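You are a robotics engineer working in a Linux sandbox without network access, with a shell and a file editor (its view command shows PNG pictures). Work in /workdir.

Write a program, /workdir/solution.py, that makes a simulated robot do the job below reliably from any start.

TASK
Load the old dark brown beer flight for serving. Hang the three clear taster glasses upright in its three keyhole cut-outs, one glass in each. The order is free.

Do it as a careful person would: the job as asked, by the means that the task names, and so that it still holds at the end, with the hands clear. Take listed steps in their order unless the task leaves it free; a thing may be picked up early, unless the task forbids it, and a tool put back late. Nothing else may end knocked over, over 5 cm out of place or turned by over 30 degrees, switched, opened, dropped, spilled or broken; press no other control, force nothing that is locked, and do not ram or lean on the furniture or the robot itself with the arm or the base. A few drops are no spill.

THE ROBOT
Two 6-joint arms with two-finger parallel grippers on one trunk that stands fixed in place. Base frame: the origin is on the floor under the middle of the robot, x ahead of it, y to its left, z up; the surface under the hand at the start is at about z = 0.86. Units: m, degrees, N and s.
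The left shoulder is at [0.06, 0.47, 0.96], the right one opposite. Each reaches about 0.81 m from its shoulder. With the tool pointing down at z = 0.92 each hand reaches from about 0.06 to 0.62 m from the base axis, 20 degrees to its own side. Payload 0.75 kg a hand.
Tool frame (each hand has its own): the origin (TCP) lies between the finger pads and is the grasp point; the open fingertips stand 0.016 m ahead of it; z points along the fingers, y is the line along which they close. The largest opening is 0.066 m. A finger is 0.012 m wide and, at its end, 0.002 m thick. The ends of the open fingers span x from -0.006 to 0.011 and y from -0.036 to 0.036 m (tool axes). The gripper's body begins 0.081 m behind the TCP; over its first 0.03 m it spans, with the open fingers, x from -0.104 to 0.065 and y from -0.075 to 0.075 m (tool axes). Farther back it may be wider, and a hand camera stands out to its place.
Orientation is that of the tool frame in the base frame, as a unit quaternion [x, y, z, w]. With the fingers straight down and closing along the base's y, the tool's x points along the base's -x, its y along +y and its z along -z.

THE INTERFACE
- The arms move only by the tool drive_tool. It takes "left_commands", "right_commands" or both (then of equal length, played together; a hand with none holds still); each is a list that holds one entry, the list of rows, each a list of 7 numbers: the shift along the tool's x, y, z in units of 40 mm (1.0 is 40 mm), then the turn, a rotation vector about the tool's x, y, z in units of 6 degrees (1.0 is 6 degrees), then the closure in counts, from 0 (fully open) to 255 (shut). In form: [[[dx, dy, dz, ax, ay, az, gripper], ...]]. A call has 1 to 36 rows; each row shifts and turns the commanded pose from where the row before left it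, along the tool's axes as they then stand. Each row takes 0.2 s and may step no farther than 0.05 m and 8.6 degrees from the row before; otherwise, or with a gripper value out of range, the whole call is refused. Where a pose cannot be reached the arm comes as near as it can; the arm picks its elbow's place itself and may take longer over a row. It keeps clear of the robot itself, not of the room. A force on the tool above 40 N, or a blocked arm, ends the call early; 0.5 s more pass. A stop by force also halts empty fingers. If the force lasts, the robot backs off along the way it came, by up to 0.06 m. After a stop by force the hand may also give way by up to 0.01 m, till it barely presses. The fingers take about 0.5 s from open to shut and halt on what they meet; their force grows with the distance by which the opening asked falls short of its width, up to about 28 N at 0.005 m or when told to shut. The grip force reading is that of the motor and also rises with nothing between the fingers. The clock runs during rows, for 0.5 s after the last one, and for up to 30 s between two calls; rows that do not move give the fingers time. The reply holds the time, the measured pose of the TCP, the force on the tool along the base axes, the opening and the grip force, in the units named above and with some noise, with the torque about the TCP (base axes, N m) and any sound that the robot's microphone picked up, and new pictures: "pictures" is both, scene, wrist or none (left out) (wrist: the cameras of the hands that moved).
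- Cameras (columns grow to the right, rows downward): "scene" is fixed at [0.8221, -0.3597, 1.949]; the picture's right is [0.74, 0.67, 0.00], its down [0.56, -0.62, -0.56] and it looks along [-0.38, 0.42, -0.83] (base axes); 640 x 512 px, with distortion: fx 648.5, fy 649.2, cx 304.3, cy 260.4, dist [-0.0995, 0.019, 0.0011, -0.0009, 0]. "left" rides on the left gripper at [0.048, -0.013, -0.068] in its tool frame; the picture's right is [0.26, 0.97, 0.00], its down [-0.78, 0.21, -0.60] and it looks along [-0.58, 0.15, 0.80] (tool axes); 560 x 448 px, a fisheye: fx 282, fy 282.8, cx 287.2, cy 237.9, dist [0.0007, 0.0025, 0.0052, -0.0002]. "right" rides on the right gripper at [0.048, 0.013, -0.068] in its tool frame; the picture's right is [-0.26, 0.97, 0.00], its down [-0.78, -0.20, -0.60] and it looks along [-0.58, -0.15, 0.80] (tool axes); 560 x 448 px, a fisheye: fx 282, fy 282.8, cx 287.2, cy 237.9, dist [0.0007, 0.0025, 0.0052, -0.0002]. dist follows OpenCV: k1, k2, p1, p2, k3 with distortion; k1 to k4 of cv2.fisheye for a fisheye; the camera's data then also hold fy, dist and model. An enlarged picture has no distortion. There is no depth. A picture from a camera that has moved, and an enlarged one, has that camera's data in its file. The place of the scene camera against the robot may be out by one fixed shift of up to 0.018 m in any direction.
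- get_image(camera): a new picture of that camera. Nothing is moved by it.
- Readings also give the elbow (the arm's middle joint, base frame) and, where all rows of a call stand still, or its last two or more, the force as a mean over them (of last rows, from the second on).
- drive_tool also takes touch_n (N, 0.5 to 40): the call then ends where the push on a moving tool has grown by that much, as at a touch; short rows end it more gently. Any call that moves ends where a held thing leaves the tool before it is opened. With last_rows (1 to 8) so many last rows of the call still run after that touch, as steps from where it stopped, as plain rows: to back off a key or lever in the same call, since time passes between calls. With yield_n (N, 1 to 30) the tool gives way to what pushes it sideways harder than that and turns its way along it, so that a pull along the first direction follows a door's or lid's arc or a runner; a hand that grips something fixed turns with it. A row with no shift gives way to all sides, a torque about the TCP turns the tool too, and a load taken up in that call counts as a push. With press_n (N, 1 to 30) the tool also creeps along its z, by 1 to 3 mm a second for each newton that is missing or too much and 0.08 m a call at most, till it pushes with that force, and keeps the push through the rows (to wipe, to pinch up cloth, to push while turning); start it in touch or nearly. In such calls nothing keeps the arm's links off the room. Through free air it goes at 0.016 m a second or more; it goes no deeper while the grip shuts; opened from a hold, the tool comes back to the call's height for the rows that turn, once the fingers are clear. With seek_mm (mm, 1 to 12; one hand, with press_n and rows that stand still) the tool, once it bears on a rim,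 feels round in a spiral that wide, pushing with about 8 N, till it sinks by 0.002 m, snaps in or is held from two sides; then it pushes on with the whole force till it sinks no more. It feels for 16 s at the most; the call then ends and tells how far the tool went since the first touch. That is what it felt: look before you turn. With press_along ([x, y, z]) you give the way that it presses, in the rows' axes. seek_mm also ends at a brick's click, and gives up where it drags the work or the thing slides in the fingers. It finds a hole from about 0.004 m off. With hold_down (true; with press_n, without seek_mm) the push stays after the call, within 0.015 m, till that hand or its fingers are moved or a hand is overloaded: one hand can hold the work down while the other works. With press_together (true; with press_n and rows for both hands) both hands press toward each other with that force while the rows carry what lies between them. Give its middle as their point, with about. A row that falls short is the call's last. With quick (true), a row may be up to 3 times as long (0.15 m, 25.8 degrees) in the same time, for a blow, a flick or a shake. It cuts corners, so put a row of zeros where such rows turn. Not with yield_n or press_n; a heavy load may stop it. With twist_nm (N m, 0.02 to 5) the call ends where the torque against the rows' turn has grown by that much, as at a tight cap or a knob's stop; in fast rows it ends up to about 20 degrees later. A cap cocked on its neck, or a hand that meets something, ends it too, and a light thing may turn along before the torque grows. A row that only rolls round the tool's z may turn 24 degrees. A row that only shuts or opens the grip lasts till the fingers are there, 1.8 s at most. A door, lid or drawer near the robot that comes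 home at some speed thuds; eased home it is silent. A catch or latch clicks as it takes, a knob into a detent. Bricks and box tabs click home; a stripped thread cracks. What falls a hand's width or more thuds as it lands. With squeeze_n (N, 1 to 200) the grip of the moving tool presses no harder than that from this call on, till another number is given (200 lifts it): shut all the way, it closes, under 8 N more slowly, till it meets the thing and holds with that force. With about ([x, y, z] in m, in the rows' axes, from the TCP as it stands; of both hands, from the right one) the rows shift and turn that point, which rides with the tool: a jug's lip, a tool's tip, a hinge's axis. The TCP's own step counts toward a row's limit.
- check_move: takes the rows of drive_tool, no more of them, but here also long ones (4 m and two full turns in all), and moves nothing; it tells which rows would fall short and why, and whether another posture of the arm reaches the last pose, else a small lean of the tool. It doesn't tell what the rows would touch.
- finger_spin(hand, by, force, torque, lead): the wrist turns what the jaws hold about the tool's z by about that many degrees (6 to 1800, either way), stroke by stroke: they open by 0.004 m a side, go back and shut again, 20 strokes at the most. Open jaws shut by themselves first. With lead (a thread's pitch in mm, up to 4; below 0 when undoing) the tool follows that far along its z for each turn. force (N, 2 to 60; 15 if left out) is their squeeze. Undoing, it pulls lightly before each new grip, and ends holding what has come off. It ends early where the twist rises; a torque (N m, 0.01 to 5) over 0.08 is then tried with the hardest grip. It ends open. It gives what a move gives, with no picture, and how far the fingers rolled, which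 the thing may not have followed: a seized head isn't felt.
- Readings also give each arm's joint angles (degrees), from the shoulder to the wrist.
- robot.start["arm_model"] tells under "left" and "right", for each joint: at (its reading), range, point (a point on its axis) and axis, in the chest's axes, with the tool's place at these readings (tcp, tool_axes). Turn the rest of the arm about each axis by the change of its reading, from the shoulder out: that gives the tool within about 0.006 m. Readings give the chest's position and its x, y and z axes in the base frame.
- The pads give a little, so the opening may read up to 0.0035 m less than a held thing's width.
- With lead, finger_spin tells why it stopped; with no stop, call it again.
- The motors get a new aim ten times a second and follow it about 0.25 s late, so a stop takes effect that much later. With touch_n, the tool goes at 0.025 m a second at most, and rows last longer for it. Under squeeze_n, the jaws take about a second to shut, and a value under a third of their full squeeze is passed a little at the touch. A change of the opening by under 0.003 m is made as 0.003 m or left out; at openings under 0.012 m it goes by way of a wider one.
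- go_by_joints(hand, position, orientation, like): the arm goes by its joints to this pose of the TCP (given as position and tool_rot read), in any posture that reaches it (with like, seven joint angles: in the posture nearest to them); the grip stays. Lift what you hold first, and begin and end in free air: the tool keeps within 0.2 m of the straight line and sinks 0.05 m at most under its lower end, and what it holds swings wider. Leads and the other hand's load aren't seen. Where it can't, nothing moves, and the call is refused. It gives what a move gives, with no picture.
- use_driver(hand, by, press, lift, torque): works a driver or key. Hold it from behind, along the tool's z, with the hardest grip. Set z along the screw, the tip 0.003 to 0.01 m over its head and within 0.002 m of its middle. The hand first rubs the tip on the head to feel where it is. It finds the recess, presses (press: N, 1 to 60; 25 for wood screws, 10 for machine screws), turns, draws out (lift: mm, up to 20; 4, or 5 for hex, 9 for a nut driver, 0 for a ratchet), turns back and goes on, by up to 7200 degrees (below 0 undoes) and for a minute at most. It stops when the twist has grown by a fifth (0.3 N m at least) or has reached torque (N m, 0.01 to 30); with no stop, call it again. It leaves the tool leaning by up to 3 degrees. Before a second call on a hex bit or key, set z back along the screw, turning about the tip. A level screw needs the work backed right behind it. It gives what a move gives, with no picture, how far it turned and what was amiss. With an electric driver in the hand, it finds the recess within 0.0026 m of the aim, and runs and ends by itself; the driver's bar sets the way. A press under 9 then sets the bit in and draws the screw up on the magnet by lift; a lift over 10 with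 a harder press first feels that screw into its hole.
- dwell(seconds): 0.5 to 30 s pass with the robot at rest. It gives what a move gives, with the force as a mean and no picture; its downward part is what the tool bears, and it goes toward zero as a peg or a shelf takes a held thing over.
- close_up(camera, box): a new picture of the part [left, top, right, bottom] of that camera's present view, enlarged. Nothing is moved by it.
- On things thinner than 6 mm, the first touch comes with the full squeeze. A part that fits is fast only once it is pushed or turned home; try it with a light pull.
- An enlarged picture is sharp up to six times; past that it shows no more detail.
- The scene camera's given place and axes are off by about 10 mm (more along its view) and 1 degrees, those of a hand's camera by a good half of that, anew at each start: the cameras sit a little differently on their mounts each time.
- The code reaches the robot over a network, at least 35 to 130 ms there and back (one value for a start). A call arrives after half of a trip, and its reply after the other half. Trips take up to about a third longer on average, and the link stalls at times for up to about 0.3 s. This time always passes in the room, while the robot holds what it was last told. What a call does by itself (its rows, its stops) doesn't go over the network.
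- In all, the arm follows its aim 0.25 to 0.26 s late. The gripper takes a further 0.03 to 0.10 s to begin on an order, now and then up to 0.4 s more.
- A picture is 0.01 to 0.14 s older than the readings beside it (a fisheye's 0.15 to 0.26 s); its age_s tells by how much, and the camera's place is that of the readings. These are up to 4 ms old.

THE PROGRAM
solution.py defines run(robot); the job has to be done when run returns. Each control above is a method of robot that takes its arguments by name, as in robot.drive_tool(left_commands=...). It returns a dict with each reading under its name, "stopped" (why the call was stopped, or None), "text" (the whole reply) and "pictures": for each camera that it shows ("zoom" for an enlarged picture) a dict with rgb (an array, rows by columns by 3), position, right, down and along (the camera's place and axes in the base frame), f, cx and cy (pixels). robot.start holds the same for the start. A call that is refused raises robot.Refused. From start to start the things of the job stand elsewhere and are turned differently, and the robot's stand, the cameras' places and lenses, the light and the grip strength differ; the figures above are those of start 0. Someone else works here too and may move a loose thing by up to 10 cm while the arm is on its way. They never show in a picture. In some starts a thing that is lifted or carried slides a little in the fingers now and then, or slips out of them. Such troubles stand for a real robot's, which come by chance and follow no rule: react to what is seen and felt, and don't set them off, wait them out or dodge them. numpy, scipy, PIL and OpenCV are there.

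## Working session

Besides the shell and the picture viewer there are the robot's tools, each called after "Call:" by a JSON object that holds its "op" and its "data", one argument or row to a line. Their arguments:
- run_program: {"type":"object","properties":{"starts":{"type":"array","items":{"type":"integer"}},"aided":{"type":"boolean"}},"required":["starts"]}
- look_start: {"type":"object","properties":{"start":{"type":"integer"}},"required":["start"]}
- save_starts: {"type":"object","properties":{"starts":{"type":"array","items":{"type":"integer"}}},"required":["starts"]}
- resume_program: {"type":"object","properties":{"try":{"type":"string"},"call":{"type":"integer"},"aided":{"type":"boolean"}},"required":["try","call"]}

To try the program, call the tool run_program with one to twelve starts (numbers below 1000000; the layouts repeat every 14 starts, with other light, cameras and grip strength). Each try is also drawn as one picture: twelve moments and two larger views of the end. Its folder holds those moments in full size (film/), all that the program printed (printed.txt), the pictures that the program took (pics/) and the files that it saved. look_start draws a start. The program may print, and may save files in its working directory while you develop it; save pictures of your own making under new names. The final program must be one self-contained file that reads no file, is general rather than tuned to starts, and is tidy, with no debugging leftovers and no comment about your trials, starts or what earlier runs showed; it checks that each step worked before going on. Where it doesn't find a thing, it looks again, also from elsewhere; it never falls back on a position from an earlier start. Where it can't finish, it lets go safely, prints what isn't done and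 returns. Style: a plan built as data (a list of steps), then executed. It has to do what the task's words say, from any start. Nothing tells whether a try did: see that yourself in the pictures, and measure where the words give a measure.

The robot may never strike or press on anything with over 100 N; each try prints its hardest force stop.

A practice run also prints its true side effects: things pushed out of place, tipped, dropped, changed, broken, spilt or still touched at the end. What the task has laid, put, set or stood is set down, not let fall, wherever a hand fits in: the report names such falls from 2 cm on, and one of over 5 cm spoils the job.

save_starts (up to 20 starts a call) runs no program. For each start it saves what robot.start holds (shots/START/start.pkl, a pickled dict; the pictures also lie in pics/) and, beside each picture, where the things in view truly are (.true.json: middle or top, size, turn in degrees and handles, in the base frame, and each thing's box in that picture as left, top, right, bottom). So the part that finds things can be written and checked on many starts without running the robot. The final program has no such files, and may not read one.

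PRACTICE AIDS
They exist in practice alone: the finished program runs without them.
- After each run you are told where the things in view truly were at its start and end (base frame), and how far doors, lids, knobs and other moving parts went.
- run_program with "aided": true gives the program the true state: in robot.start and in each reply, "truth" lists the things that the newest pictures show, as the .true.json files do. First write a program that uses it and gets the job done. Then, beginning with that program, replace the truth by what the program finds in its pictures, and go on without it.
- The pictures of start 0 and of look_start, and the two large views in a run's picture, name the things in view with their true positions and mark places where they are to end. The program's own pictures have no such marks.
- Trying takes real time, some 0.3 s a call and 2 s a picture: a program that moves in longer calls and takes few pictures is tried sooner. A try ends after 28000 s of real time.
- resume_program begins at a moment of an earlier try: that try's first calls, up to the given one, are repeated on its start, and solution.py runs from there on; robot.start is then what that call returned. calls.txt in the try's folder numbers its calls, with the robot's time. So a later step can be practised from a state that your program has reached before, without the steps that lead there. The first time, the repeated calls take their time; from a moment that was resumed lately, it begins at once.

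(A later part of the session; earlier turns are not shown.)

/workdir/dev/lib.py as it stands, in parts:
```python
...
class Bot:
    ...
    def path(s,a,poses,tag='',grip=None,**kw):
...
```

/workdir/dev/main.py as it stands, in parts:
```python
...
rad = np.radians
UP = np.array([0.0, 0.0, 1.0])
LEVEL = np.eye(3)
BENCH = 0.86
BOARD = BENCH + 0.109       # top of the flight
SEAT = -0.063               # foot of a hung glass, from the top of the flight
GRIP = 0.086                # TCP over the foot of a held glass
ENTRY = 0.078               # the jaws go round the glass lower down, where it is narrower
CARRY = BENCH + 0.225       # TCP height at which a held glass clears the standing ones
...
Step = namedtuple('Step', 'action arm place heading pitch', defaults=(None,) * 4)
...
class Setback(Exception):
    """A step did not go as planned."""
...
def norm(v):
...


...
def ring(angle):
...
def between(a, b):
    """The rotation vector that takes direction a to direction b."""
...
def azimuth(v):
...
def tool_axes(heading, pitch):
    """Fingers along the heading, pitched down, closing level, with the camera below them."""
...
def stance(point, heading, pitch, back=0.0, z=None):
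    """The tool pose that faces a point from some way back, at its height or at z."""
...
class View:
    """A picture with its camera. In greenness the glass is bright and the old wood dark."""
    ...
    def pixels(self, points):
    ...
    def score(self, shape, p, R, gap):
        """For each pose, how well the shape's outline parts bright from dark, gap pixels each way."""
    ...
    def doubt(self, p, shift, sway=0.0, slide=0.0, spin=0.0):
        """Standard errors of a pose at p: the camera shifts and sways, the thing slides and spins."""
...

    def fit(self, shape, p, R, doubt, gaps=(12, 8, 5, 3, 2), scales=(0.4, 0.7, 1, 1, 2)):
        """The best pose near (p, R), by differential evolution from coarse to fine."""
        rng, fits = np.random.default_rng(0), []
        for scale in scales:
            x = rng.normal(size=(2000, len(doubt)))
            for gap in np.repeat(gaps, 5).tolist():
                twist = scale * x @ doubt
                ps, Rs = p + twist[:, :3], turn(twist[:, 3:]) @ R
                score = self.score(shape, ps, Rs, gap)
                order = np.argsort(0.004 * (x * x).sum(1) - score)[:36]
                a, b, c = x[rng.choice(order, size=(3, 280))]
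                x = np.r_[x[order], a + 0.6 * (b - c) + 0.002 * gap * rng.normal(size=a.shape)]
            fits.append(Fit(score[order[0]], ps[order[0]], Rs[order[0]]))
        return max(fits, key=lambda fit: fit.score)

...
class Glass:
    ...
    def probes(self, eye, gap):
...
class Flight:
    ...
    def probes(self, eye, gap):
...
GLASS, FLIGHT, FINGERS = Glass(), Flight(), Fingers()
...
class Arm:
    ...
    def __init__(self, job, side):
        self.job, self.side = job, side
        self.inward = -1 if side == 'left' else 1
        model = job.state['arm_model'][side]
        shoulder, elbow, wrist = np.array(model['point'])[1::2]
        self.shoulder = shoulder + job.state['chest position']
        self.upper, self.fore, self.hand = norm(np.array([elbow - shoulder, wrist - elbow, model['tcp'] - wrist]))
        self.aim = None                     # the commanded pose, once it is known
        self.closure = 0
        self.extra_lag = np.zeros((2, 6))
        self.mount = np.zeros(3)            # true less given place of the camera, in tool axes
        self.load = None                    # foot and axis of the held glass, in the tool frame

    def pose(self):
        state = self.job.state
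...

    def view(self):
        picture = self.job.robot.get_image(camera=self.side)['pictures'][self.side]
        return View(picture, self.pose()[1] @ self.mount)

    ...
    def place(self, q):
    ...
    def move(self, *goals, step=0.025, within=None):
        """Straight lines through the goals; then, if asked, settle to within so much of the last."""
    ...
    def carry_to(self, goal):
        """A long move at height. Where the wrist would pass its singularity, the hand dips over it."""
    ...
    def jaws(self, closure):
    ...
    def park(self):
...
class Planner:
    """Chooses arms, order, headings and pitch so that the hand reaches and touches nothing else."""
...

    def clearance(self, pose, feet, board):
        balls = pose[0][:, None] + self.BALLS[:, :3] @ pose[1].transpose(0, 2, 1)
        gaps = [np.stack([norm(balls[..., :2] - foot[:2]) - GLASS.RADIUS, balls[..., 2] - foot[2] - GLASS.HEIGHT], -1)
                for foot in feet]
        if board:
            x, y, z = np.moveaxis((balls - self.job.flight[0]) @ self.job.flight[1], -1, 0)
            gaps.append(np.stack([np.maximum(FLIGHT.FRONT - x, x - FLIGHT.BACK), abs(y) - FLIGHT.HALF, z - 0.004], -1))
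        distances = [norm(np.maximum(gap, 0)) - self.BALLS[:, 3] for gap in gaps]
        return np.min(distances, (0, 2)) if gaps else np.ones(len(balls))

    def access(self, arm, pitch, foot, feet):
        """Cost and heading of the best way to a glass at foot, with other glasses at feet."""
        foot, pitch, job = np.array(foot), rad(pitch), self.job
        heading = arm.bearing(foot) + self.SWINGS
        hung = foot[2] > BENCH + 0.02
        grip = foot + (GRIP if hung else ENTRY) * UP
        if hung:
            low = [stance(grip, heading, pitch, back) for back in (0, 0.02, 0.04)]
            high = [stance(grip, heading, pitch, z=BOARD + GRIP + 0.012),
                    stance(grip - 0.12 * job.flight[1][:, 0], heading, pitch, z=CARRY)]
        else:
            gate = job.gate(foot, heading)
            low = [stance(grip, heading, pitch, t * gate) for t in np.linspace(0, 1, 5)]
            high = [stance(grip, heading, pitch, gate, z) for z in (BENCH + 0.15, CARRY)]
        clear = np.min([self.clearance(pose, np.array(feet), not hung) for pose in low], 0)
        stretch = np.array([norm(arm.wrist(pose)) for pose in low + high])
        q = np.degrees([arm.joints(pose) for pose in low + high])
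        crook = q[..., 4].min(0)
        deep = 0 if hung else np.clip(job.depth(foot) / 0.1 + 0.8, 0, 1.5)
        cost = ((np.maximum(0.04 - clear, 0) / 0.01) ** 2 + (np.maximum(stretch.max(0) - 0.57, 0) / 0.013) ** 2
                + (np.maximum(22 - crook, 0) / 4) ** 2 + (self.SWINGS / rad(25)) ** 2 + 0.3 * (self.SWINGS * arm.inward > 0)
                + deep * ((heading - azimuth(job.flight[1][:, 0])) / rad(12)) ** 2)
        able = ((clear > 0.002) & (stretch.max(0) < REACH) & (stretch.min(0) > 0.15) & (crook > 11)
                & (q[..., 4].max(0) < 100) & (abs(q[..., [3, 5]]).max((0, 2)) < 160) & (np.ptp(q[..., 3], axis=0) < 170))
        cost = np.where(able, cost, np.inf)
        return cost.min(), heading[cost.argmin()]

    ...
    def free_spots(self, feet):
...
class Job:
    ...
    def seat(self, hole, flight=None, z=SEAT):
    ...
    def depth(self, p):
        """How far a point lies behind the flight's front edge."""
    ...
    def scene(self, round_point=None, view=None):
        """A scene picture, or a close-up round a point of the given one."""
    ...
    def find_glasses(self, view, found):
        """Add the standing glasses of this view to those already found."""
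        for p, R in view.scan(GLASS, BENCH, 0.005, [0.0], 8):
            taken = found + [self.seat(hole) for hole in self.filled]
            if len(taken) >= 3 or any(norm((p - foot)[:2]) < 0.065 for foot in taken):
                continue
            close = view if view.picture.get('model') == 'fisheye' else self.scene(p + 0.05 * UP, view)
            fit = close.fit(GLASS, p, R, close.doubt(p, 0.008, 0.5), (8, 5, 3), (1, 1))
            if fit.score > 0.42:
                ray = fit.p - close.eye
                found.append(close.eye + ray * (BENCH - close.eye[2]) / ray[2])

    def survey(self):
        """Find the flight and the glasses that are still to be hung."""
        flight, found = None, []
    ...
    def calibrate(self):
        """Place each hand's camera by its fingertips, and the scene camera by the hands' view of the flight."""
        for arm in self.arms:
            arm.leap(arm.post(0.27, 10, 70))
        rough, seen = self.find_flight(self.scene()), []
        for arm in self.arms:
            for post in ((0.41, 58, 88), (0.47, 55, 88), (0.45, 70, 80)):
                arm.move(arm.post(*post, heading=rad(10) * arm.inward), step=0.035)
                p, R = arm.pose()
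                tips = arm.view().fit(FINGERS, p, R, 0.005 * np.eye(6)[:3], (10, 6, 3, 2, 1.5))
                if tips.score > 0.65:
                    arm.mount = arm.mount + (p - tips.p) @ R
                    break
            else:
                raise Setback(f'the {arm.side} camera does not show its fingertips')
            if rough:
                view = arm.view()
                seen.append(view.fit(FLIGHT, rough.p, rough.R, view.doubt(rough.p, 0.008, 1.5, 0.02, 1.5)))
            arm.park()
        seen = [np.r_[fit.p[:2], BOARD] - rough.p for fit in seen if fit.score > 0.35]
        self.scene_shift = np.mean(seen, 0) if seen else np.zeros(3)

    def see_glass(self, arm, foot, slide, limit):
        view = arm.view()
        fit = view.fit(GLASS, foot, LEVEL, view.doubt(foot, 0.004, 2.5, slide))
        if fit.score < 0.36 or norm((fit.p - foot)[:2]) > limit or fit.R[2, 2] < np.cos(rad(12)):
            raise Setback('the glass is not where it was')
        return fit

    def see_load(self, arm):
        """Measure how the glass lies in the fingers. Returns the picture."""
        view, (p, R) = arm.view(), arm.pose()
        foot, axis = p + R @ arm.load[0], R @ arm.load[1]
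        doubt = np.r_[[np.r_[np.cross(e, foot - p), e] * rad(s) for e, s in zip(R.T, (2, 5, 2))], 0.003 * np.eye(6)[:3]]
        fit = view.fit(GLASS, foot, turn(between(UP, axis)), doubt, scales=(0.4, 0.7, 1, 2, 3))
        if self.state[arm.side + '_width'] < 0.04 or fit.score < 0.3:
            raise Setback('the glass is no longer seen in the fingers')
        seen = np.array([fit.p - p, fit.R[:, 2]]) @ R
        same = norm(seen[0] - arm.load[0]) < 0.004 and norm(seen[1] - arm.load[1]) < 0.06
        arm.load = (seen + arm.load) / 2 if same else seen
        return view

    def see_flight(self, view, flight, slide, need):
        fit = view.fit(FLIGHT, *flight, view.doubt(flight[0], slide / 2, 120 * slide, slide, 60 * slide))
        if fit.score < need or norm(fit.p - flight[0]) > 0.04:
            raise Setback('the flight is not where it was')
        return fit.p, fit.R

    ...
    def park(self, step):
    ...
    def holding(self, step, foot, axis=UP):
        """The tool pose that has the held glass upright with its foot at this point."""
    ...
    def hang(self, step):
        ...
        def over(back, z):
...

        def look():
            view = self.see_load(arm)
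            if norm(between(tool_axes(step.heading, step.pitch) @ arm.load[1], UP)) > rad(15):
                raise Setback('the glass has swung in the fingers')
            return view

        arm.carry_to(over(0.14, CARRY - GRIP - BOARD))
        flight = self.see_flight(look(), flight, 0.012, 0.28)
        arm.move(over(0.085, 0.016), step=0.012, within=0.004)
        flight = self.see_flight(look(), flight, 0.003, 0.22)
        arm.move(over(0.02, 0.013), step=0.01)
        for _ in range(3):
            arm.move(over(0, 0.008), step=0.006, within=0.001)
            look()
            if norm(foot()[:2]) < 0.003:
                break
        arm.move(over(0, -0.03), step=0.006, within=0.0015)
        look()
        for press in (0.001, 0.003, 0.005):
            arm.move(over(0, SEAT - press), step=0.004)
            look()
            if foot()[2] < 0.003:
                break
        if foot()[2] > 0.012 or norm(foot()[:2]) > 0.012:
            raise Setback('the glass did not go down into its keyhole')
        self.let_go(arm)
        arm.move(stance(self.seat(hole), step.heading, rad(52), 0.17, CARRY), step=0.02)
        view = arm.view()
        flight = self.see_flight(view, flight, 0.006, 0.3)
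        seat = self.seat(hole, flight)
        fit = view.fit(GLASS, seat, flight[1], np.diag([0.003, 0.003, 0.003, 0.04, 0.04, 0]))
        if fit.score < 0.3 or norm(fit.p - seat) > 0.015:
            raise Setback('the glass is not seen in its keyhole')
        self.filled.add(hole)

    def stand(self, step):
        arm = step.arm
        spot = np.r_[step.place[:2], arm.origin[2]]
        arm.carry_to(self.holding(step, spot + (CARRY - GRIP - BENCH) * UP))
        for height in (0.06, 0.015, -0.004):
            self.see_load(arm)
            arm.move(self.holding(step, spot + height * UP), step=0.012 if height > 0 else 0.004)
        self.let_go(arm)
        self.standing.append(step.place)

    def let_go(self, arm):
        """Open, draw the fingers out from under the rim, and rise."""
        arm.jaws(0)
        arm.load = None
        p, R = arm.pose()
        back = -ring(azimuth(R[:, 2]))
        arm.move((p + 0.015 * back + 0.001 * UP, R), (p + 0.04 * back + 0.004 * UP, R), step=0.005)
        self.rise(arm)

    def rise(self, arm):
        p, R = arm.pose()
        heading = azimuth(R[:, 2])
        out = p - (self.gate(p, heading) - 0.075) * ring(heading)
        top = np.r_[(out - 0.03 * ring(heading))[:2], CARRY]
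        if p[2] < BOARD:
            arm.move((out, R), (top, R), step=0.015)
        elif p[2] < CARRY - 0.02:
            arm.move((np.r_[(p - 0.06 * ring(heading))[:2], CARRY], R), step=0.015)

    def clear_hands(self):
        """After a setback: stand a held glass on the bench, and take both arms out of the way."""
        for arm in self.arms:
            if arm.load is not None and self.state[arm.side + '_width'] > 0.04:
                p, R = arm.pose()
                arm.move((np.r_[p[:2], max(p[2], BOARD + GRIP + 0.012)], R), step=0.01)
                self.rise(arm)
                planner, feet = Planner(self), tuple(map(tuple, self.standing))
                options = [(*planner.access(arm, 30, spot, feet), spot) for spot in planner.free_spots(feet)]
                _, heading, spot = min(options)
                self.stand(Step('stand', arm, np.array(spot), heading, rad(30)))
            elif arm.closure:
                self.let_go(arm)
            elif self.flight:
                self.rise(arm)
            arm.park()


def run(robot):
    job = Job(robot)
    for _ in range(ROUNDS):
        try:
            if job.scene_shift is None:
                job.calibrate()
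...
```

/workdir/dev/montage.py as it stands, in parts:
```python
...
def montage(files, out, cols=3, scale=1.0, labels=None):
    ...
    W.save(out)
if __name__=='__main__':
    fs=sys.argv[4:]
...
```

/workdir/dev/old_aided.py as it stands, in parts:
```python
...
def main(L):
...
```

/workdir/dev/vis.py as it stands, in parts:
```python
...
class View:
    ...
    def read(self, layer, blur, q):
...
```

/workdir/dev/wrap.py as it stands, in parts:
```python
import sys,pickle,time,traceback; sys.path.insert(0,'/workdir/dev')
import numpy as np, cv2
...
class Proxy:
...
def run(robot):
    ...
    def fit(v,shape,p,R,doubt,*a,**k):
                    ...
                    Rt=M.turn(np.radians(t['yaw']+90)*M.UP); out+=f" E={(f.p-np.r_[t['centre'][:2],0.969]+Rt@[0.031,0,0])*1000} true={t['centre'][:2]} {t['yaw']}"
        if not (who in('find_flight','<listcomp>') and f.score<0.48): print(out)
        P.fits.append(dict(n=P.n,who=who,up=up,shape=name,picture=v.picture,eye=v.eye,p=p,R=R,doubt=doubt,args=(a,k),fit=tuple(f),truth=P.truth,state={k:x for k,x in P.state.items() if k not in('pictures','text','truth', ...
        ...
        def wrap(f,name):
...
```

View /tmp/m.png

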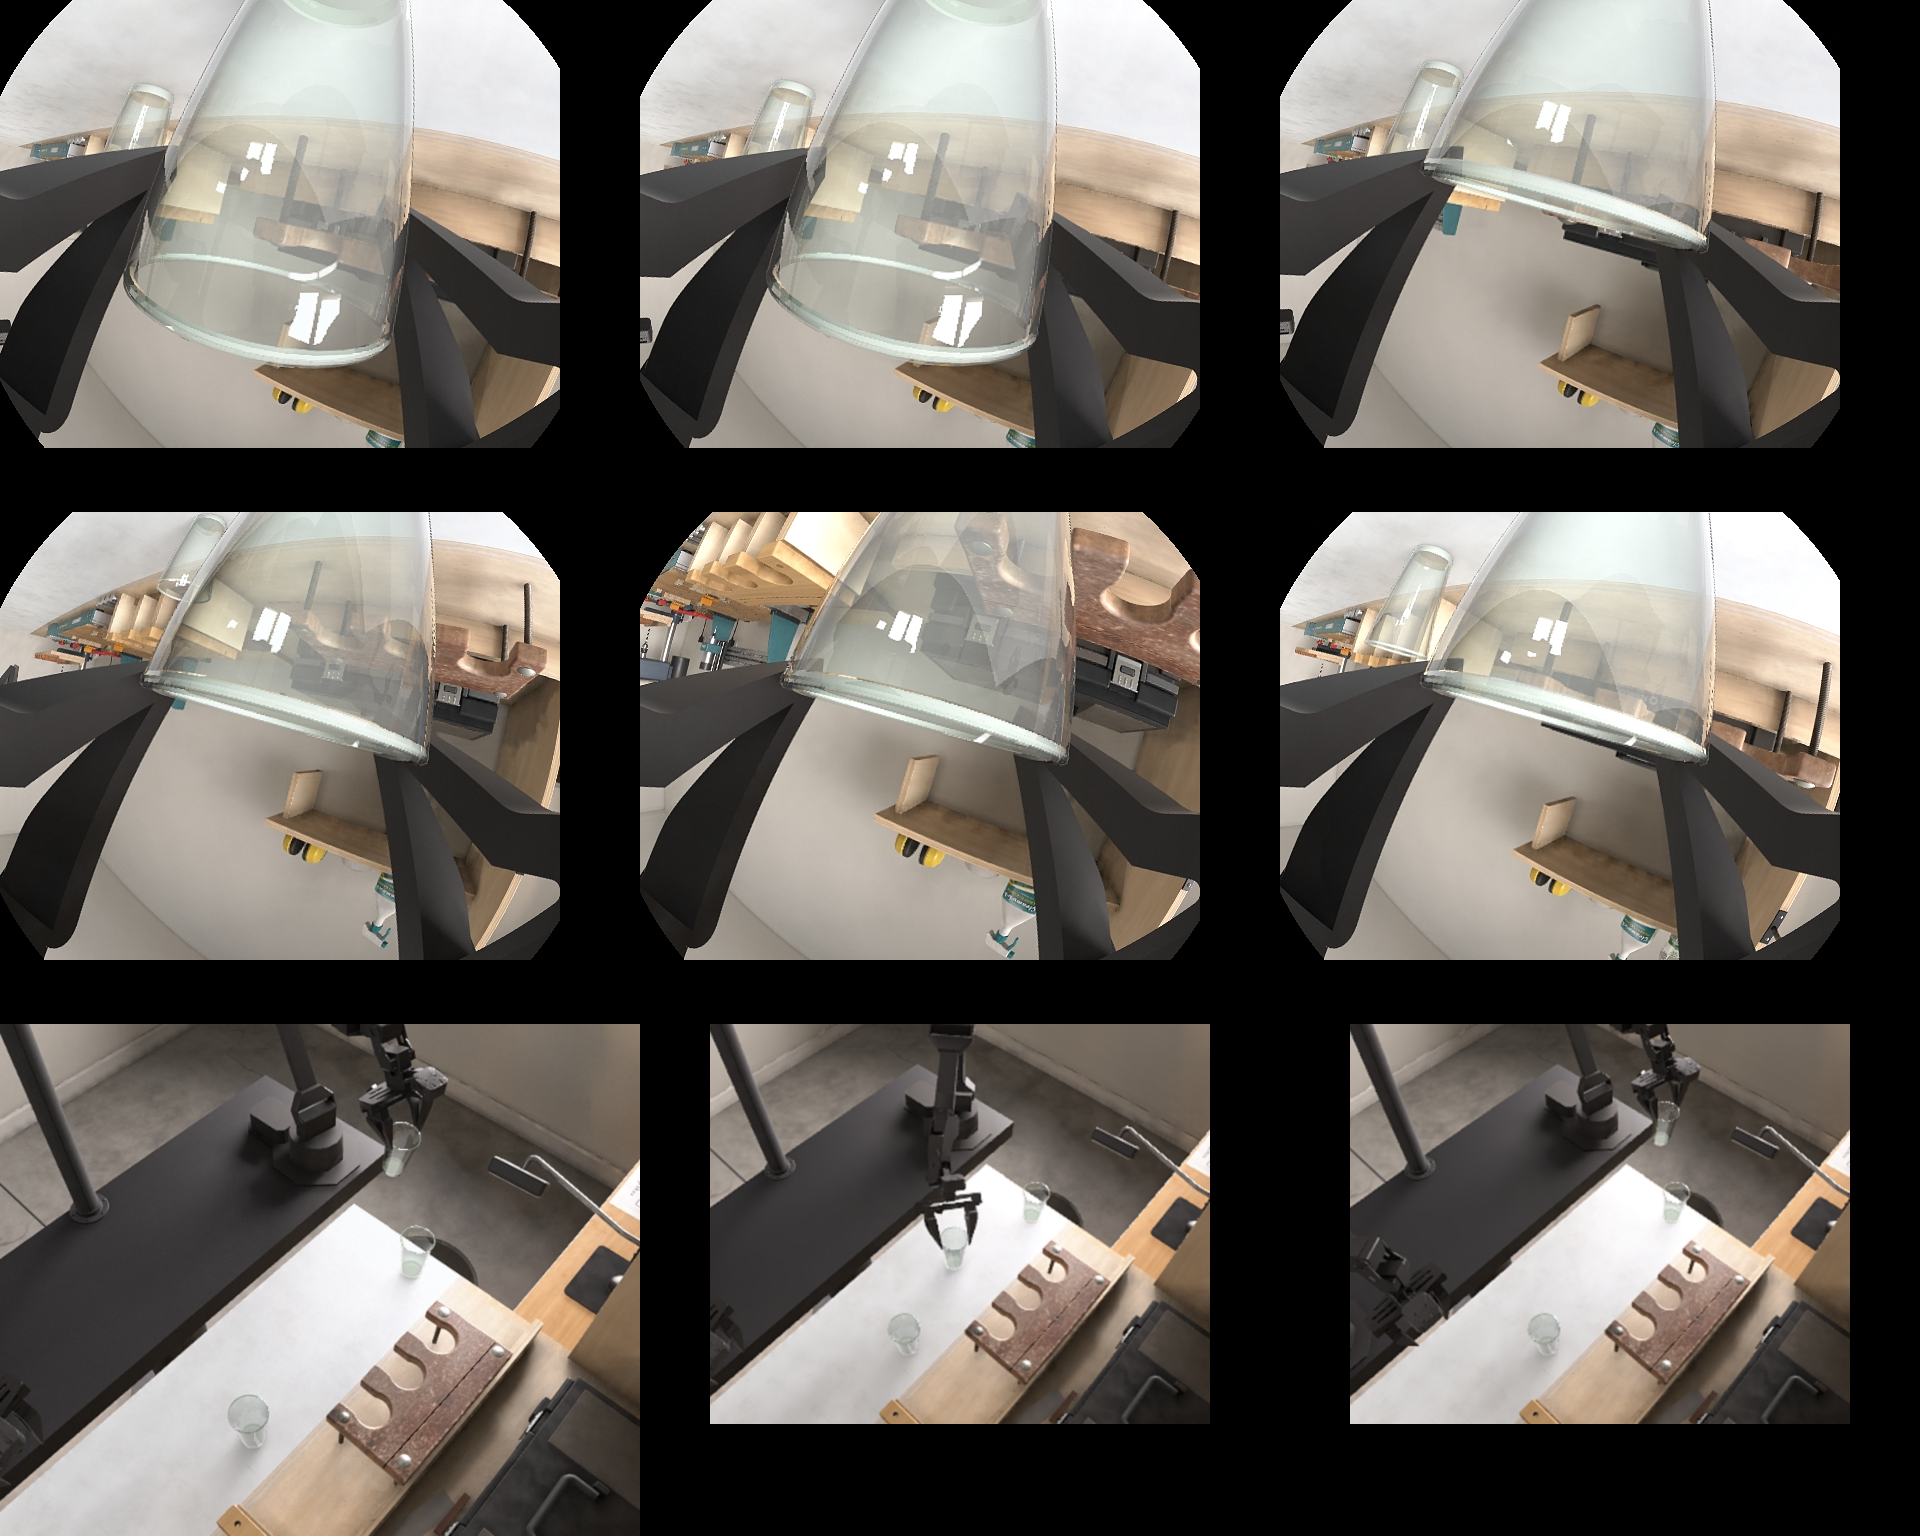

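```bash
cd /workdir; python -c "
import pickle,numpy as np
F=pickle.load(open('runs/009_start0/fits.pkl','rb'))
for f in F:
    if 30<=f['n']<=56:
        s=f['state']; print(f['n'],f['who'],s['time'],s['left_position'],s['left_width'],s['left_finger_force'],s['left_ft_force'],[ (t['centre'],t['tilt']) for t in f['truth'] if 'glass' in t['name']])
print()
for run in ('004_start1','006_start0'):
  log,tr=pickle.load(open(f'runs/{run}/log.pkl','rb'))
  for tag,r in log:
    if tag in('in','shut','lift','face','over','seat','open'):
        side=list(r['pictures'])[0]; tcp=np.array(r[side+'_position'])
        t=min([t for t in r['truth'] if 'glass' in t['name']],key=lambda t:np.linalg.norm(np.array(t['centre'])-tcp))
        print(run,tag,side,r['time'],r[side+'_width'],r[side+'_finger_force'],np.round((tcp-t['centre'])*1000),t['tilt'])
"; grep -n "def set_grip" -A8 dev/arm.py dev/lib.py
```

```text
30 see_glass 46.1 [0.4072, 0.0687, 0.9448] 0.066 0.1 [-9.0, 10.2, 2.0] [([0.443, 0.336, 0.913], 0), ([0.394, 0.067, 0.913], 0), ([0.457, -0.13, 0.913], 0)]
34 see_glass 49.9 [0.4081, 0.0697, 0.9483] 0.066 0.2 [5.7, -10.0, -3.8] [([0.443, 0.336, 0.913], 0), ([0.394, 0.067, 0.913], 0), ([0.457, -0.13, 0.913], 0)]
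38 see_glass 53.9 [0.4101, 0.0681, 0.949] 0.066 0.1 [-2.1, 0.5, -7.6] [([0.443, 0.336, 0.913], 0), ([0.394, 0.067, 0.913], 0), ([0.457, -0.13, 0.913], 0)]
40 see_load 56.2 [0.4105, 0.0671, 0.9508] 0.0602 18.9 [1.1, -3.7, -0.2] [([0.443, 0.336, 0.913], 0), ([0.395, 0.066, 0.914], 1), ([0.457, -0.13, 0.913], 0)]
42 see_load 58.5 [0.4103, 0.0668, 0.9702] 0.0626 16.5 [2.9, -4.1, -7.1] [([0.443, 0.336, 0.913], 0), ([0.394, 0.068, 0.914], 2), ([0.457, -0.13, 0.913], 0)]
44 see_load 62.4 [0.3488, 0.1115, 1.0854] 0.0626 16.4 [1.6, -0.5, -9.7] [([0.443, 0.336, 0.913], 0), ([0.337, 0.11, 1.033], 3), ([0.457, -0.13, 0.913], 0)]
46 see_load 65.2 [0.466, 0.013, 1.1087] 0.0626 16.5 [-10.9, 16.5, -7.6] [([0.443, 0.336, 0.913], 0), ([0.455, 0.008, 1.057], 5), ([0.457, -0.13, 0.913], 0)]
46 see_flight 65.2 [0.466, 0.013, 1.1087] 0.0626 16.5 [-10.9, 16.5, -7.6] [([0.443, 0.336, 0.913], 0), ([0.455, 0.008, 1.057], 5), ([0.457, -0.13, 0.913], 0)]
49 see_load 70.0 [0.4033, 0.1001, 1.1133] 0.0626 16.0 [7.7, -15.2, 1.3] [([0.443, 0.336, 0.913], 0), ([0.392, 0.095, 1.062], 5), ([0.457, -0.13, 0.913], 0)]
51 see_load 73.1 [0.4042, 0.0991, 1.0348] 0.0626 16.3 [-0.1, -1.7, 4.6] [([0.443, 0.336, 0.913], 0), ([0.39, 0.094, 0.98], 4), ([0.457, -0.13, 0.913], 0)]
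53 see_load 75.8 [0.4052, 0.0991, 0.9899] 0.0626 16.3 [2.5, -0.4, 4.6] [([0.443, 0.336, 0.913], 0), ([0.389, 0.096, 0.933], 3), ([0.457, -0.13, 0.913], 0)]

004_start1 in left 30.0 0.066 0.0 [-6.  3. 31.] 1
004_start1 shut left 31.8 0.0618 13.2 [-7.  3. 31.] 2
004_start1 lift left 34.6 0.0618 12.9 [-5.  4. 31.] 2
004_start1 face left 37.0 0.0618 12.5 [-5.  2. 31.] 3
004_start1 over left 46.0 0.0618 12.8 [-6.  2. 31.] 2
004_start1 seat left 52.3 0.0618 12.8 [-6.  1. 31.] 2
004_start1 open left 54.7 0.066 0.1 [-6.  1. 32.] 2
004_start1 in left 80.7 0.066 0.2 [-1. -0. 32.] 1
004_start1 shut left 82.3 0.0607 15.9 [-1. -1. 31.] 2
004_start1 lift left 85.1 0.0606 15.3 [ 0.  0. 30.] 2
004_start1 face left 89.3 0.0592 15.9 [-3. -3. 27.] 2
004_start1 over left 99.6 0.0592 15.1 [-2. -3. 27.] 3
004_start1 seat left 110.6 0.0592 15.1 [-3. -4. 27.] 2
004_start1 open left 113.2 0.066 0.0 [-3. -4. 27.] 2
004_start1 in right 143.5 0.066 0.1 [-3. -3. 31.] 1
004_start1 shut right 145.1 0.0612 13.2 [-1. -4. 31.] 2
004_start1 lift right 147.9 0.0612 12.8 [-1. -3. 31.] 2
004_start1 face right 150.7 0.0612 13.2 [-2. -3. 31.] 3
004_start1 over right 156.4 0.0612 13.4 [-2. -3. 31.] 2
004_start1 seat right 167.1 0.0612 13.1 [-1. -3. 32.] 2
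004_start1 open right 169.1 0.066 0.2 [-1. -3. 32.] 2
006_start0 in left 21.3 0.066 0.1 [-5.  2. 32.] 1
006_start0 shut left 23.2 0.0592 14.5 [-5.  4. 31.] 3
006_start0 lift left 26.0 0.0592 14.1 [-9.  5. 25.] 3
006_start0 face left 29.9 0.0585 13.7 [-7. 11. 23.] 2
006_start0 over left 36.5 0.0585 13.7 [-8. 10. 22.] 2
006_start0 seat left 47.3 0.0585 13.6 [-8. 11. 24.] 3
006_start0 open left 49.8 0.066 0.0 [-8. 11. 24.] 3
006_start0 in left 77.3 0.066 0.0 [-6. 11. 31.] 2
006_start0 shut left 79.2 0.0581 14.1 [-5. 13. 32.] 5
006_start0 lift left 82.0 0.0581 12.9 [-7. 15. 27.] 5
006_start0 face left 85.0 0.0568 13.5 [-14.   9.  27.] 5
006_start0 over left 89.0 0.0568 13.7 [-15.   8.  26.] 4
006_start0 seat left 100.4 0.0564 13.8 [-12.   9.  28.] 6
006_start0 open left 102.9 0.066 0.0 [-12.   9.  29.] 6
006_start0 in right 139.2 0.066 0.0 [-16.   3.  33.] 0
006_start0 shut right 140.8 0.0598 14.1 [-16.   5.  32.] 3
006_start0 lift right 143.6 0.0622 14.2 [-8.  4. 44.] 12
006_start0 face right 146.0 0.0619 14.8 [-8.  4. 45.] 12
006_start0 over right 156.3 0.0619 14.2 [ 5.  7. 40.] 32
006_start0 seat right 168.4 0.0609 13.8 [ 4.  6. 30.] 34
006_start0 open right 170.0 0.066 0.0 [ 0. 11.  8.] 34
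dev/arm.py:106:    def set_grip(self, closure, **options):
dev/arm.py-107-        self.grip = closure
dev/arm.py-108-        self.send([self.aim] * 4, **options)
```

```bash
cd /workdir; cat > dev/show.py <<'EOF'
"""show.py run n [n...]: overlays of the fits made at these call numbers"""
import sys,pickle; sys.path.insert(0,'/workdir/dev')
import numpy as np, cv2, os
import main as M
from montage import montage
def load(run):
    import glob
    d=sorted(glob.glob(f'/workdir/runs/{run}*'))[0]
    return pickle.load(open(d+'/fits.pkl','rb'))
def view(f): return M.View(f['picture'],f['eye']-f['picture']['position'])
def overlay(v,shape,p,R,im=None,gap=2,mode='rgb'):
    if im is None:
        if mode=='rgb': im=v.picture['rgb'].copy()
        else:
            g=cv2.GaussianBlur(v.layers['green'],(0,0),0.8)
            im=np.repeat(np.clip(128+(g-np.median(g))*1500,0,255).astype(np.uint8)[...,None],3,-1)
    eye=((v.eye-p)@R)[None,None].astype(np.float32)
    b,d=shape.probes(eye,gap/v.picture['f'])
    L=cv2.GaussianBlur(v.layers[shape.layer],(0,0),0.6*gap)
    ub,ud=(v.pixels(x[0]@R.T+p).astype(np.float32) for x in (b,d))
    s=np.nan_to_num(np.tanh((cv2.remap(L,ub[None,:,0],ub[None,:,1],cv2.INTER_LINEAR,borderValue=np.nan)-cv2.remap(L,ud[None,:,0],ud[None,:,1],cv2.INTER_LINEAR,borderValue=np.nan))/shape.contrast))[0]
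    for uv,x in zip((ub+ud)/2,s):
        if np.abs(uv).max()<3000: cv2.circle(im,tuple(np.round(uv*16).astype(int)),28,(0,255,0) if x>0.4 else (255,0,0) if x<-0.2 else (0,80,255),-1,cv2.LINE_AA,4)
    return im
if __name__=='__main__':
    F=load(sys.argv[1]); mode='green' if 'g' in sys.argv else 'rgb'; ns=[int(a) for a in sys.argv[2:] if a.isdigit()]; ims=[]; lab=[]
    for n in ns:
        im=None; l=str(n)
        for f in F:
            if f['n']==n:
                im=overlay(view(f),getattr(M,f['shape'].upper()),*f['fit'][1:],im=im,mode=mode); l+=f" {f['who']} {f['fit'][0]:.2f}"
        if im is not None: ims.append(im); lab.append(l)
    if os.path.exists('/tmp/m.png'): os.remove('/tmp/m.png')
    montage(ims,'/tmp/m.png',min(3,len(ims)),1.0,lab)
EOF
python dev/show.py 009 46 10 21 40 82 78
```

```text
(no output)
```

View /tmp/m.png

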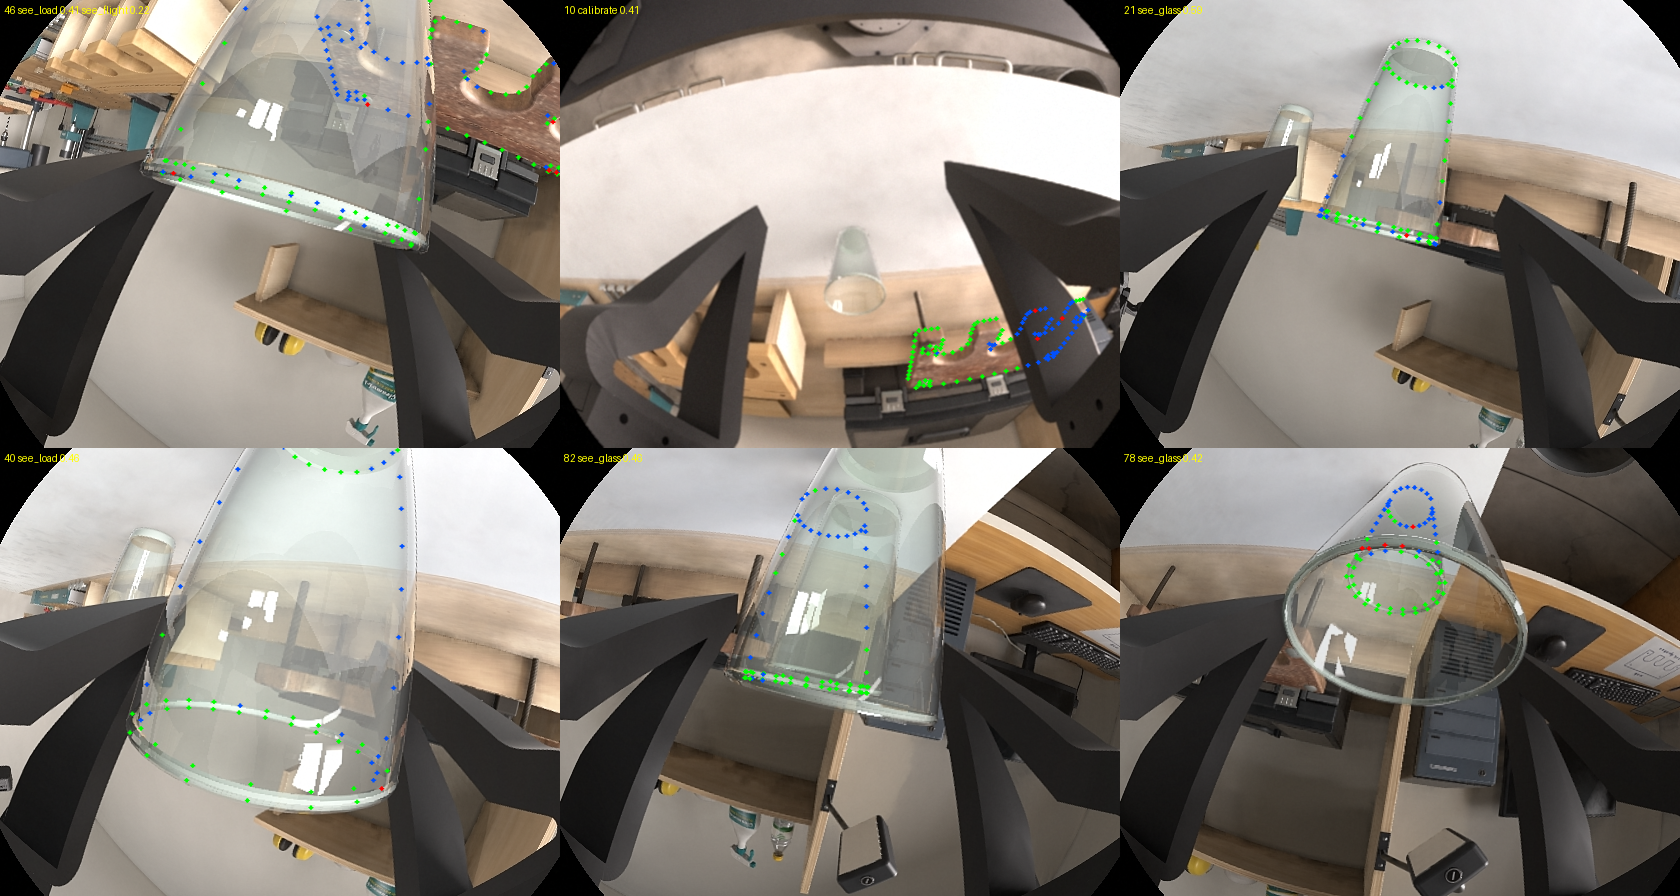

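```bash
cd /workdir; cp dev/main.py dev/main_v1.py; python - <<'EOF'
import re
s=open('dev/main.py').read()
def rep(a,b,n=1):
    global s
    assert s.count(a)==n,(a,s.count(a))
    s=s.replace(a,b)
# fit: avoid other glasses
rep('''    def fit(self, shape, p, R, doubt, gaps=(12, 8, 5, 3, 2), scales=(0.4, 0.7, 1, 1, 2)):
        """The best pose near (p, R), by differential evolution from coarse to fine."""''',
'''    def fit(self, shape, p, R, doubt, gaps=(12, 8, 5, 3, 2), scales=(0.4, 0.7, 1, 1, 2), taken=()):
        """The best pose near (p, R) and off the taken places, by differential evolution from coarse to fine."""''')
rep('''                score = self.score(shape, ps, Rs, gap)
''','''                score = self.score(shape, ps, Rs, gap) - sum(norm((ps - other)[:, :2]) < 0.03 for other in taken)
''')
rep('''        self.load = None                    # foot and axis of the held glass, in the tool frame
''','''        self.load = None                    # foot and axis of the held glass, in the tool frame
        self.bench = BENCH                  # height of the bench as this hand last saw it
''')
# planner
rep('''    def clearance(self, pose, feet, board):''','''    def clearance(self, pose, feet, hung):
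        """The least gap between the hand and the glasses or the board. A hung glass has the fingers just over that."""''')
rep('''        if board:
            x, y, z = np.moveaxis((balls - self.job.flight[0]) @ self.job.flight[1], -1, 0)
            gaps.append(np.stack([np.maximum(FLIGHT.FRONT - x, x - FLIGHT.BACK), abs(y) - FLIGHT.HALF, z - 0.004], -1))
        distances = [norm(np.maximum(gap, 0)) - self.BALLS[:, 3] for gap in gaps]
        return np.min(distances, (0, 2)) if gaps else np.ones(len(balls))
''','''        x, y, z = np.moveaxis((balls - self.job.flight[0]) @ self.job.flight[1], -1, 0)
        z = z - 0.004 + hung * (self.BALLS[:, 2] > -0.06)
        gaps.append(np.stack([np.maximum(FLIGHT.FRONT - x, x - FLIGHT.BACK), abs(y) - FLIGHT.HALF, z], -1))
        return np.min([norm(np.maximum(gap, 0)) - self.BALLS[:, 3] for gap in gaps], (0, 2))
''')
rep("self.clearance(pose, np.array(feet), not hung)","self.clearance(pose, np.array(feet), hung)")
rep('''        deep = 0 if hung else np.clip(job.depth(foot) / 0.1 + 0.8, 0, 1.5)
        cost = ((np.maximum(0.04 - clear, 0) / 0.01) ** 2 +''','''        wanted, square = (0.02, 0.3) if hung else (0.04, np.clip(job.depth(foot) / 0.1 + 0.8, 0, 1.5))
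        cost = ((4 * np.maximum(1 - clear / wanted, 0)) ** 2 +''')
rep("+ deep * ((heading","+ square * ((heading")
# dedupe
rep('''            if len(taken) >= 3 or any(norm((p - foot)[:2]) < 0.065 for foot in taken):
                continue
''','''            if len(taken) >= 3 or any(norm((p - foot)[:2]) < 0.03 for foot in taken):
                continue
''')
rep('''            if fit.score > 0.42:
                ray = fit.p - close.eye
                found.append(close.eye + ray * (BENCH - close.eye[2]) / ray[2])
''','''            ray = fit.p - close.eye
            p = close.eye + ray * (BENCH - close.eye[2]) / ray[2]
            if fit.score > 0.42 and all(norm((p - foot)[:2]) > 0.055 for foot in taken):
                found.append(p)
''')
rep('''        fit = view.fit(GLASS, foot, LEVEL, view.doubt(foot, 0.004, 2.5, slide))
''','''        others = [other for other in self.standing if norm((other - foot)[:2]) > 0.05]
        fit = view.fit(GLASS, foot, LEVEL, view.doubt(foot, 0.004, 2.5, slide), taken=others)
''')
rep('''        p, R = arm.pose()
        arm.load, arm.origin = np.array([fit.p - p, fit.R[:, 2]]) @ R, fit.p
        self.standing = [other for other in self.standing if norm(other - foot) > 0.04]
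        self.see_load(arm)
        arm.move(stance(p + 0.02 * UP, heading, pitch), stance(p + 0.02 * UP, heading, pitch, gate - 0.075), step=0.008)
        self.see_load(arm)
        arm.move(stance(p, heading, pitch, gate, CARRY), step=0.015)
        self.see_load(arm)
''','''        p, R = arm.pose()
        arm.load, arm.bench = np.array([fit.p - p, fit.R[:, 2]]) @ R, fit.p[2]
        self.standing = [other for other in self.standing if norm(other - foot) > 0.04]
        self.see_load(arm)
        for back, z in ((0, p[2] + 0.012), (gate - 0.075, p[2] + 0.025), (gate, CARRY)):
            arm.move(stance(p, heading, pitch, back, z), step=0.015 if z == CARRY else 0.008)
            self.check_load(arm, pitch)
''')
rep('''    def see_flight(self, view, flight, slide, need):''','''    def check_load(self, arm, pitch):
        """Make sure that the glass is still held well. Returns the picture."""
        view, R = self.see_load(arm), tool_axes(0.0, pitch)
        foot, axis = arm.load
        if not 0.07 < -foot @ axis < 0.099 or norm(between(R @ axis, UP)) > rad(13):
            raise Setback('the glass has slid in the fingers')
        return view

    def see_flight(self, view, flight, slide, need):''')
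rep('''        def look():
            view = self.see_load(arm)
            if norm(between(tool_axes(step.heading, step.pitch) @ arm.load[1], UP)) > rad(15):
                raise Setback('the glass has swung in the fingers')
            return view

        arm.carry_to(over(0.14, CARRY - GRIP - BOARD))
        flight = self.see_flight(look(), flight, 0.012, 0.28)
        arm.move(over(0.085, 0.016), step=0.012, within=0.004)
        flight = self.see_flight(look(), flight, 0.003, 0.22)
''','''        def look():
            return self.check_load(arm, step.pitch)

        arm.carry_to(over(0.14, CARRY - GRIP - BOARD))
        look()
        self.see_flight(self.scene(), flight, 0.004, 0.3)
        arm.move(over(0.12, 0.02), step=0.012, within=0.004)
        flight = self.see_flight(look(), flight, 0.01, 0.15)
        arm.move(over(0.085, 0.016), step=0.012, within=0.004)
        flight = self.see_flight(look(), flight, 0.003, 0.15)
''')
rep('''            arm.move(over(0, SEAT - press), step=0.004)
            look()
''','''            arm.move(over(0, SEAT - press), step=0.004)
            self.see_load(arm)
''')
rep('''within=0.0015)
        look()
''','''within=0.0015)
        self.see_load(arm)
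''')
rep('''        self.let_go(arm)
        arm.move(stance(self.seat(hole)''','''        self.let_go(arm, GRIP - 0.002)
        arm.move(stance(self.seat(hole)''')
a=s.index('    def stand(self, step):'); b=s.index('    def rise(self, arm):')
s=s[:a]+'''    def stand(self, step):
        arm = step.arm
        spot = np.r_[step.place[:2], arm.bench]
        if arm.glass()[0][2] > BENCH + 0.05:
            arm.carry_to(self.holding(step, spot + (CARRY - GRIP - BENCH) * UP))
            self.see_load(arm)
            arm.move(self.holding(step, spot + 0.06 * UP), step=0.012)
        for height in (0.012, -0.005):
            self.see_load(arm)
            arm.move(self.holding(step, spot + height * UP), step=0.012 if height > 0 else 0.004)
        self.see_load(arm)
        self.let_go(arm, ENTRY)
        self.standing.append(step.place)

    def let_go(self, arm, height):
        """Open, go down to this height over the foot of the glass, draw the fingers out, and rise."""
        arm.jaws(0)
        (p, R), (foot, _) = arm.pose(), arm.glass()
        back = -ring(azimuth(R[:, 2]))
        p[2] = min(p[2], foot[2] + height)
        arm.move((p, R), step=0.004, within=0.002)
        arm.move((p + 0.015 * back + 0.001 * UP, R), (p + 0.045 * back + 0.004 * UP, R), step=0.005)
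        self.see_glass(arm, foot, 0.004, 0.02)
        arm.load = None
        self.rise(arm)

'''+s[b:]
a=s.index('    def clear_hands(self):'); b=s.index('def run(robot):')
s=s[:a]+'''    def put_down(self, arm):
        """Stand the held glass on the bench: right below if it is still low, or else on a free spot."""
        (p, R), (foot, _) = arm.pose(), arm.glass()
        if foot[2] < BENCH + 0.03:
            return self.stand(Step('stand', arm, np.r_[foot[:2], BENCH], azimuth(R[:, 2]), rad(30)))
        arm.move((p + max(BOARD + 0.03 - foot[2], 0) * UP, R), step=0.01)
        arm.move((arm.pose()[0] - max(self.depth(foot) + 0.09, 0) * self.flight[1][:, 0], R), step=0.015)
        planner, feet = Planner(self), tuple(map(tuple, self.standing))
        _, heading, spot = min((*planner.access(arm, 30, spot, feet), spot) for spot in planner.free_spots(feet))
        self.stand(Step('stand', arm, np.array(spot), heading, rad(30)))

    def clear_hands(self):
        """After a setback: stand a held glass on the bench, and take both arms out of the way."""
        for arm in self.arms:
            if arm.load is not None and arm.jaws(255) > 0.04:
                self.put_down(arm)
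            elif self.flight:
                if arm.closure:
                    arm.jaws(0)
                arm.load = None
                self.rise(arm)
            arm.park()


'''+s[b:]
rep('''    def view(self):
        picture''','''    def glass(self):
        """Foot and axis of the held glass."""
        p, R = self.pose()
        return p + R @ self.load[0], R @ self.load[1]

    def view(self):
        picture''')
rep('''        view, (p, R) = arm.view(), arm.pose()
        foot, axis = p + R @ arm.load[0], R @ arm.load[1]
''','''        view, (p, R), (foot, axis) = arm.view(), arm.pose(), arm.glass()
''')
rep('''            p, R = arm.pose()
            return (p + R @ arm.load[0] - self.seat(hole, flight)) @ flight[1]
''','''            return (arm.glass()[0] - self.seat(hole, flight)) @ flight[1]
''')
open('dev/main.py','w').write(s)
w=open('dev/wrap.py').read()
w=w.replace("if not (who in('find_flight','<listcomp>') and f.score<0.48): print(out)","if who=='see_load': out+=f\" w={[P.state[x+'_width'] for x in ('left','right')]}\"\n        if not (who in('find_flight','<listcomp>') and f.score<0.48 or who=='find_glasses' and f.score<0.36): print(out)")
open('dev/wrap.py','w').write(w)
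EOF
python dev/tplan.py
```

```text
0 0.7s fetch l [0.443 0.336] h-4 sw15 p30 | hang l 2 h-25 sw15 p30 | fetch l [0.394 0.067] h-35 sw15 p30 | hang l 1 h-13 sw21 p30 | fetch l [ 0.457 -0.13 ] h-42 sw15 p30 | hang l 0 h-6 sw21 p30
1 0.7s fetch l [0.35  0.194] h-35 sw9 p30 | hang l 2 h-19 sw21 p30 | fetch l [ 0.414 -0.008] h-32 sw21 p30 | hang l 1 h-12 sw21 p30 | fetch l [ 0.406 -0.144] h-40 sw21 p30 | hang l 0 h-10 sw15 p30
2 0.7s fetch l [0.418 0.3  ] h-16 sw9 p30 | hang l 1 h-19 sw21 p30 | fetch l [0.284 0.005] h-49 sw15 p30 | hang l 0 h-13 sw21 p30 | fetch r [ 0.403 -0.218] h21 sw-15 p30 | hang r 2 h20 sw-21 p30
3 1.3s fetch l [0.447 0.275] h-12 sw15 p30 | hang l 1 h-13 sw21 p30 | fetch l [ 0.346 -0.038] h-40 sw21 p30 | hang l 0 h-6 sw21 p30 | fetch r [ 0.424 -0.195] h22 sw-15 p30 | hang r 2 h27 sw-15 p30
4 1.9s fetch l [0.482 0.034] h-31 sw15 p25 | hang l 1 h-20 sw15 p25 | fetch l [ 0.424 -0.151] h-45 sw15 p30 | hang l 0 h-14 sw15 p30 | fetch r [ 0.673 -0.205] h2 sw-21 p25 | hang r 2 h21 sw-15 p25
5 0.7s fetch l [0.508 0.336] h-2 sw15 p30 | hang l 1 h-13 sw21 p30 | fetch l [0.415 0.034] h-30 sw21 p30 | hang l 0 h-6 sw21 p30 | fetch r [ 0.416 -0.205] h22 sw-15 p30 | hang r 2 h27 sw-15 p30
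6 0.7s fetch l [0.353 0.251] h-22 sw15 p30 | hang l 1 h-17 sw21 p30 | fetch l [ 0.405 -0.016] h-34 sw21 p30 | hang l 0 h-10 sw21 p30 | fetch r [ 0.425 -0.202] h21 sw-15 p30 | hang r 2 h23 sw-15 p30
7 2.2s fetch l [ 0.405 -0.122] h-39 sw21 p30 | hang l 1 h-13 sw21 p30 | fetch r [ 0.526 -0.172] h12 sw-21 p30 | hang r 2 h27 sw-15 p30 | fetch l [0.44 0.32] h-7 sw15 p30 | hang l 0 h-6 sw21 p30
8 0.7s fetch l [0.364 0.184] h-28 sw15 p30 | hang l 2 h-25 sw15 p30 | fetch l [0.338 0.076] h-40 sw15 p30 | hang l 1 h-13 sw21 p30 | fetch l [ 0.382 -0.083] h-39 sw21 p30 | hang l 0 h-6 sw21 p30
9 0.7s fetch l [0.421 0.355] h-9 sw9 p30 | hang l 2 h-16 sw21 p30 | fetch l [0.393 0.137] h-30 sw15 p30 | hang l 1 h-10 sw21 p30 | fetch l [ 0.484 -0.03 ] h-29 sw21 p30 | hang l 0 h-8 sw15 p30
10 1.1s fetch l [0.353 0.19 ] h-29 sw15 p30 | hang l 1 h-16 sw21 p30 | fetch l [ 0.42  -0.011] h-32 sw21 p30 | hang l 0 h-9 sw21 p30 | fetch r [ 0.491 -0.174] h7 sw-27 p30 | hang r 2 h23 sw-21 p30
11 2.5s fetch l [0.536 0.385] h5 sw15 p30 | hang l 1 h-10 sw21 p30 | fetch l [0.354 0.069] h-39 sw15 p30 | hang l 0 h-8 sw15 p30 | fetch r [ 0.588 -0.054] h17 sw-21 p15 | hang r 2 h29 sw-15 p15
12 0.7s fetch l [0.305 0.064] h-44 sw15 p30 | hang l 1 h-19 sw21 p30 | fetch r [ 0.344 -0.17 ] h32 sw-15 p30 | hang r 2 h20 sw-21 p30 | fetch l [0.441 0.289] h-10 sw15 p30 | hang l 0 h-13 sw21 p30
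13 1.3s fetch l [0.325 0.212] h-35 sw9 p30 | hang l 1 h-13 sw21 p30 | fetch l [ 0.333 -0.087] h-43 sw21 p30 | hang l 0 h-6 sw21 p30 | fetch r [ 0.505 -0.168] h13 sw-21 p30 | hang r 2 h27 sw-15 p30
0.93614715 [-1.904 -7.247 -1.21 ]
```

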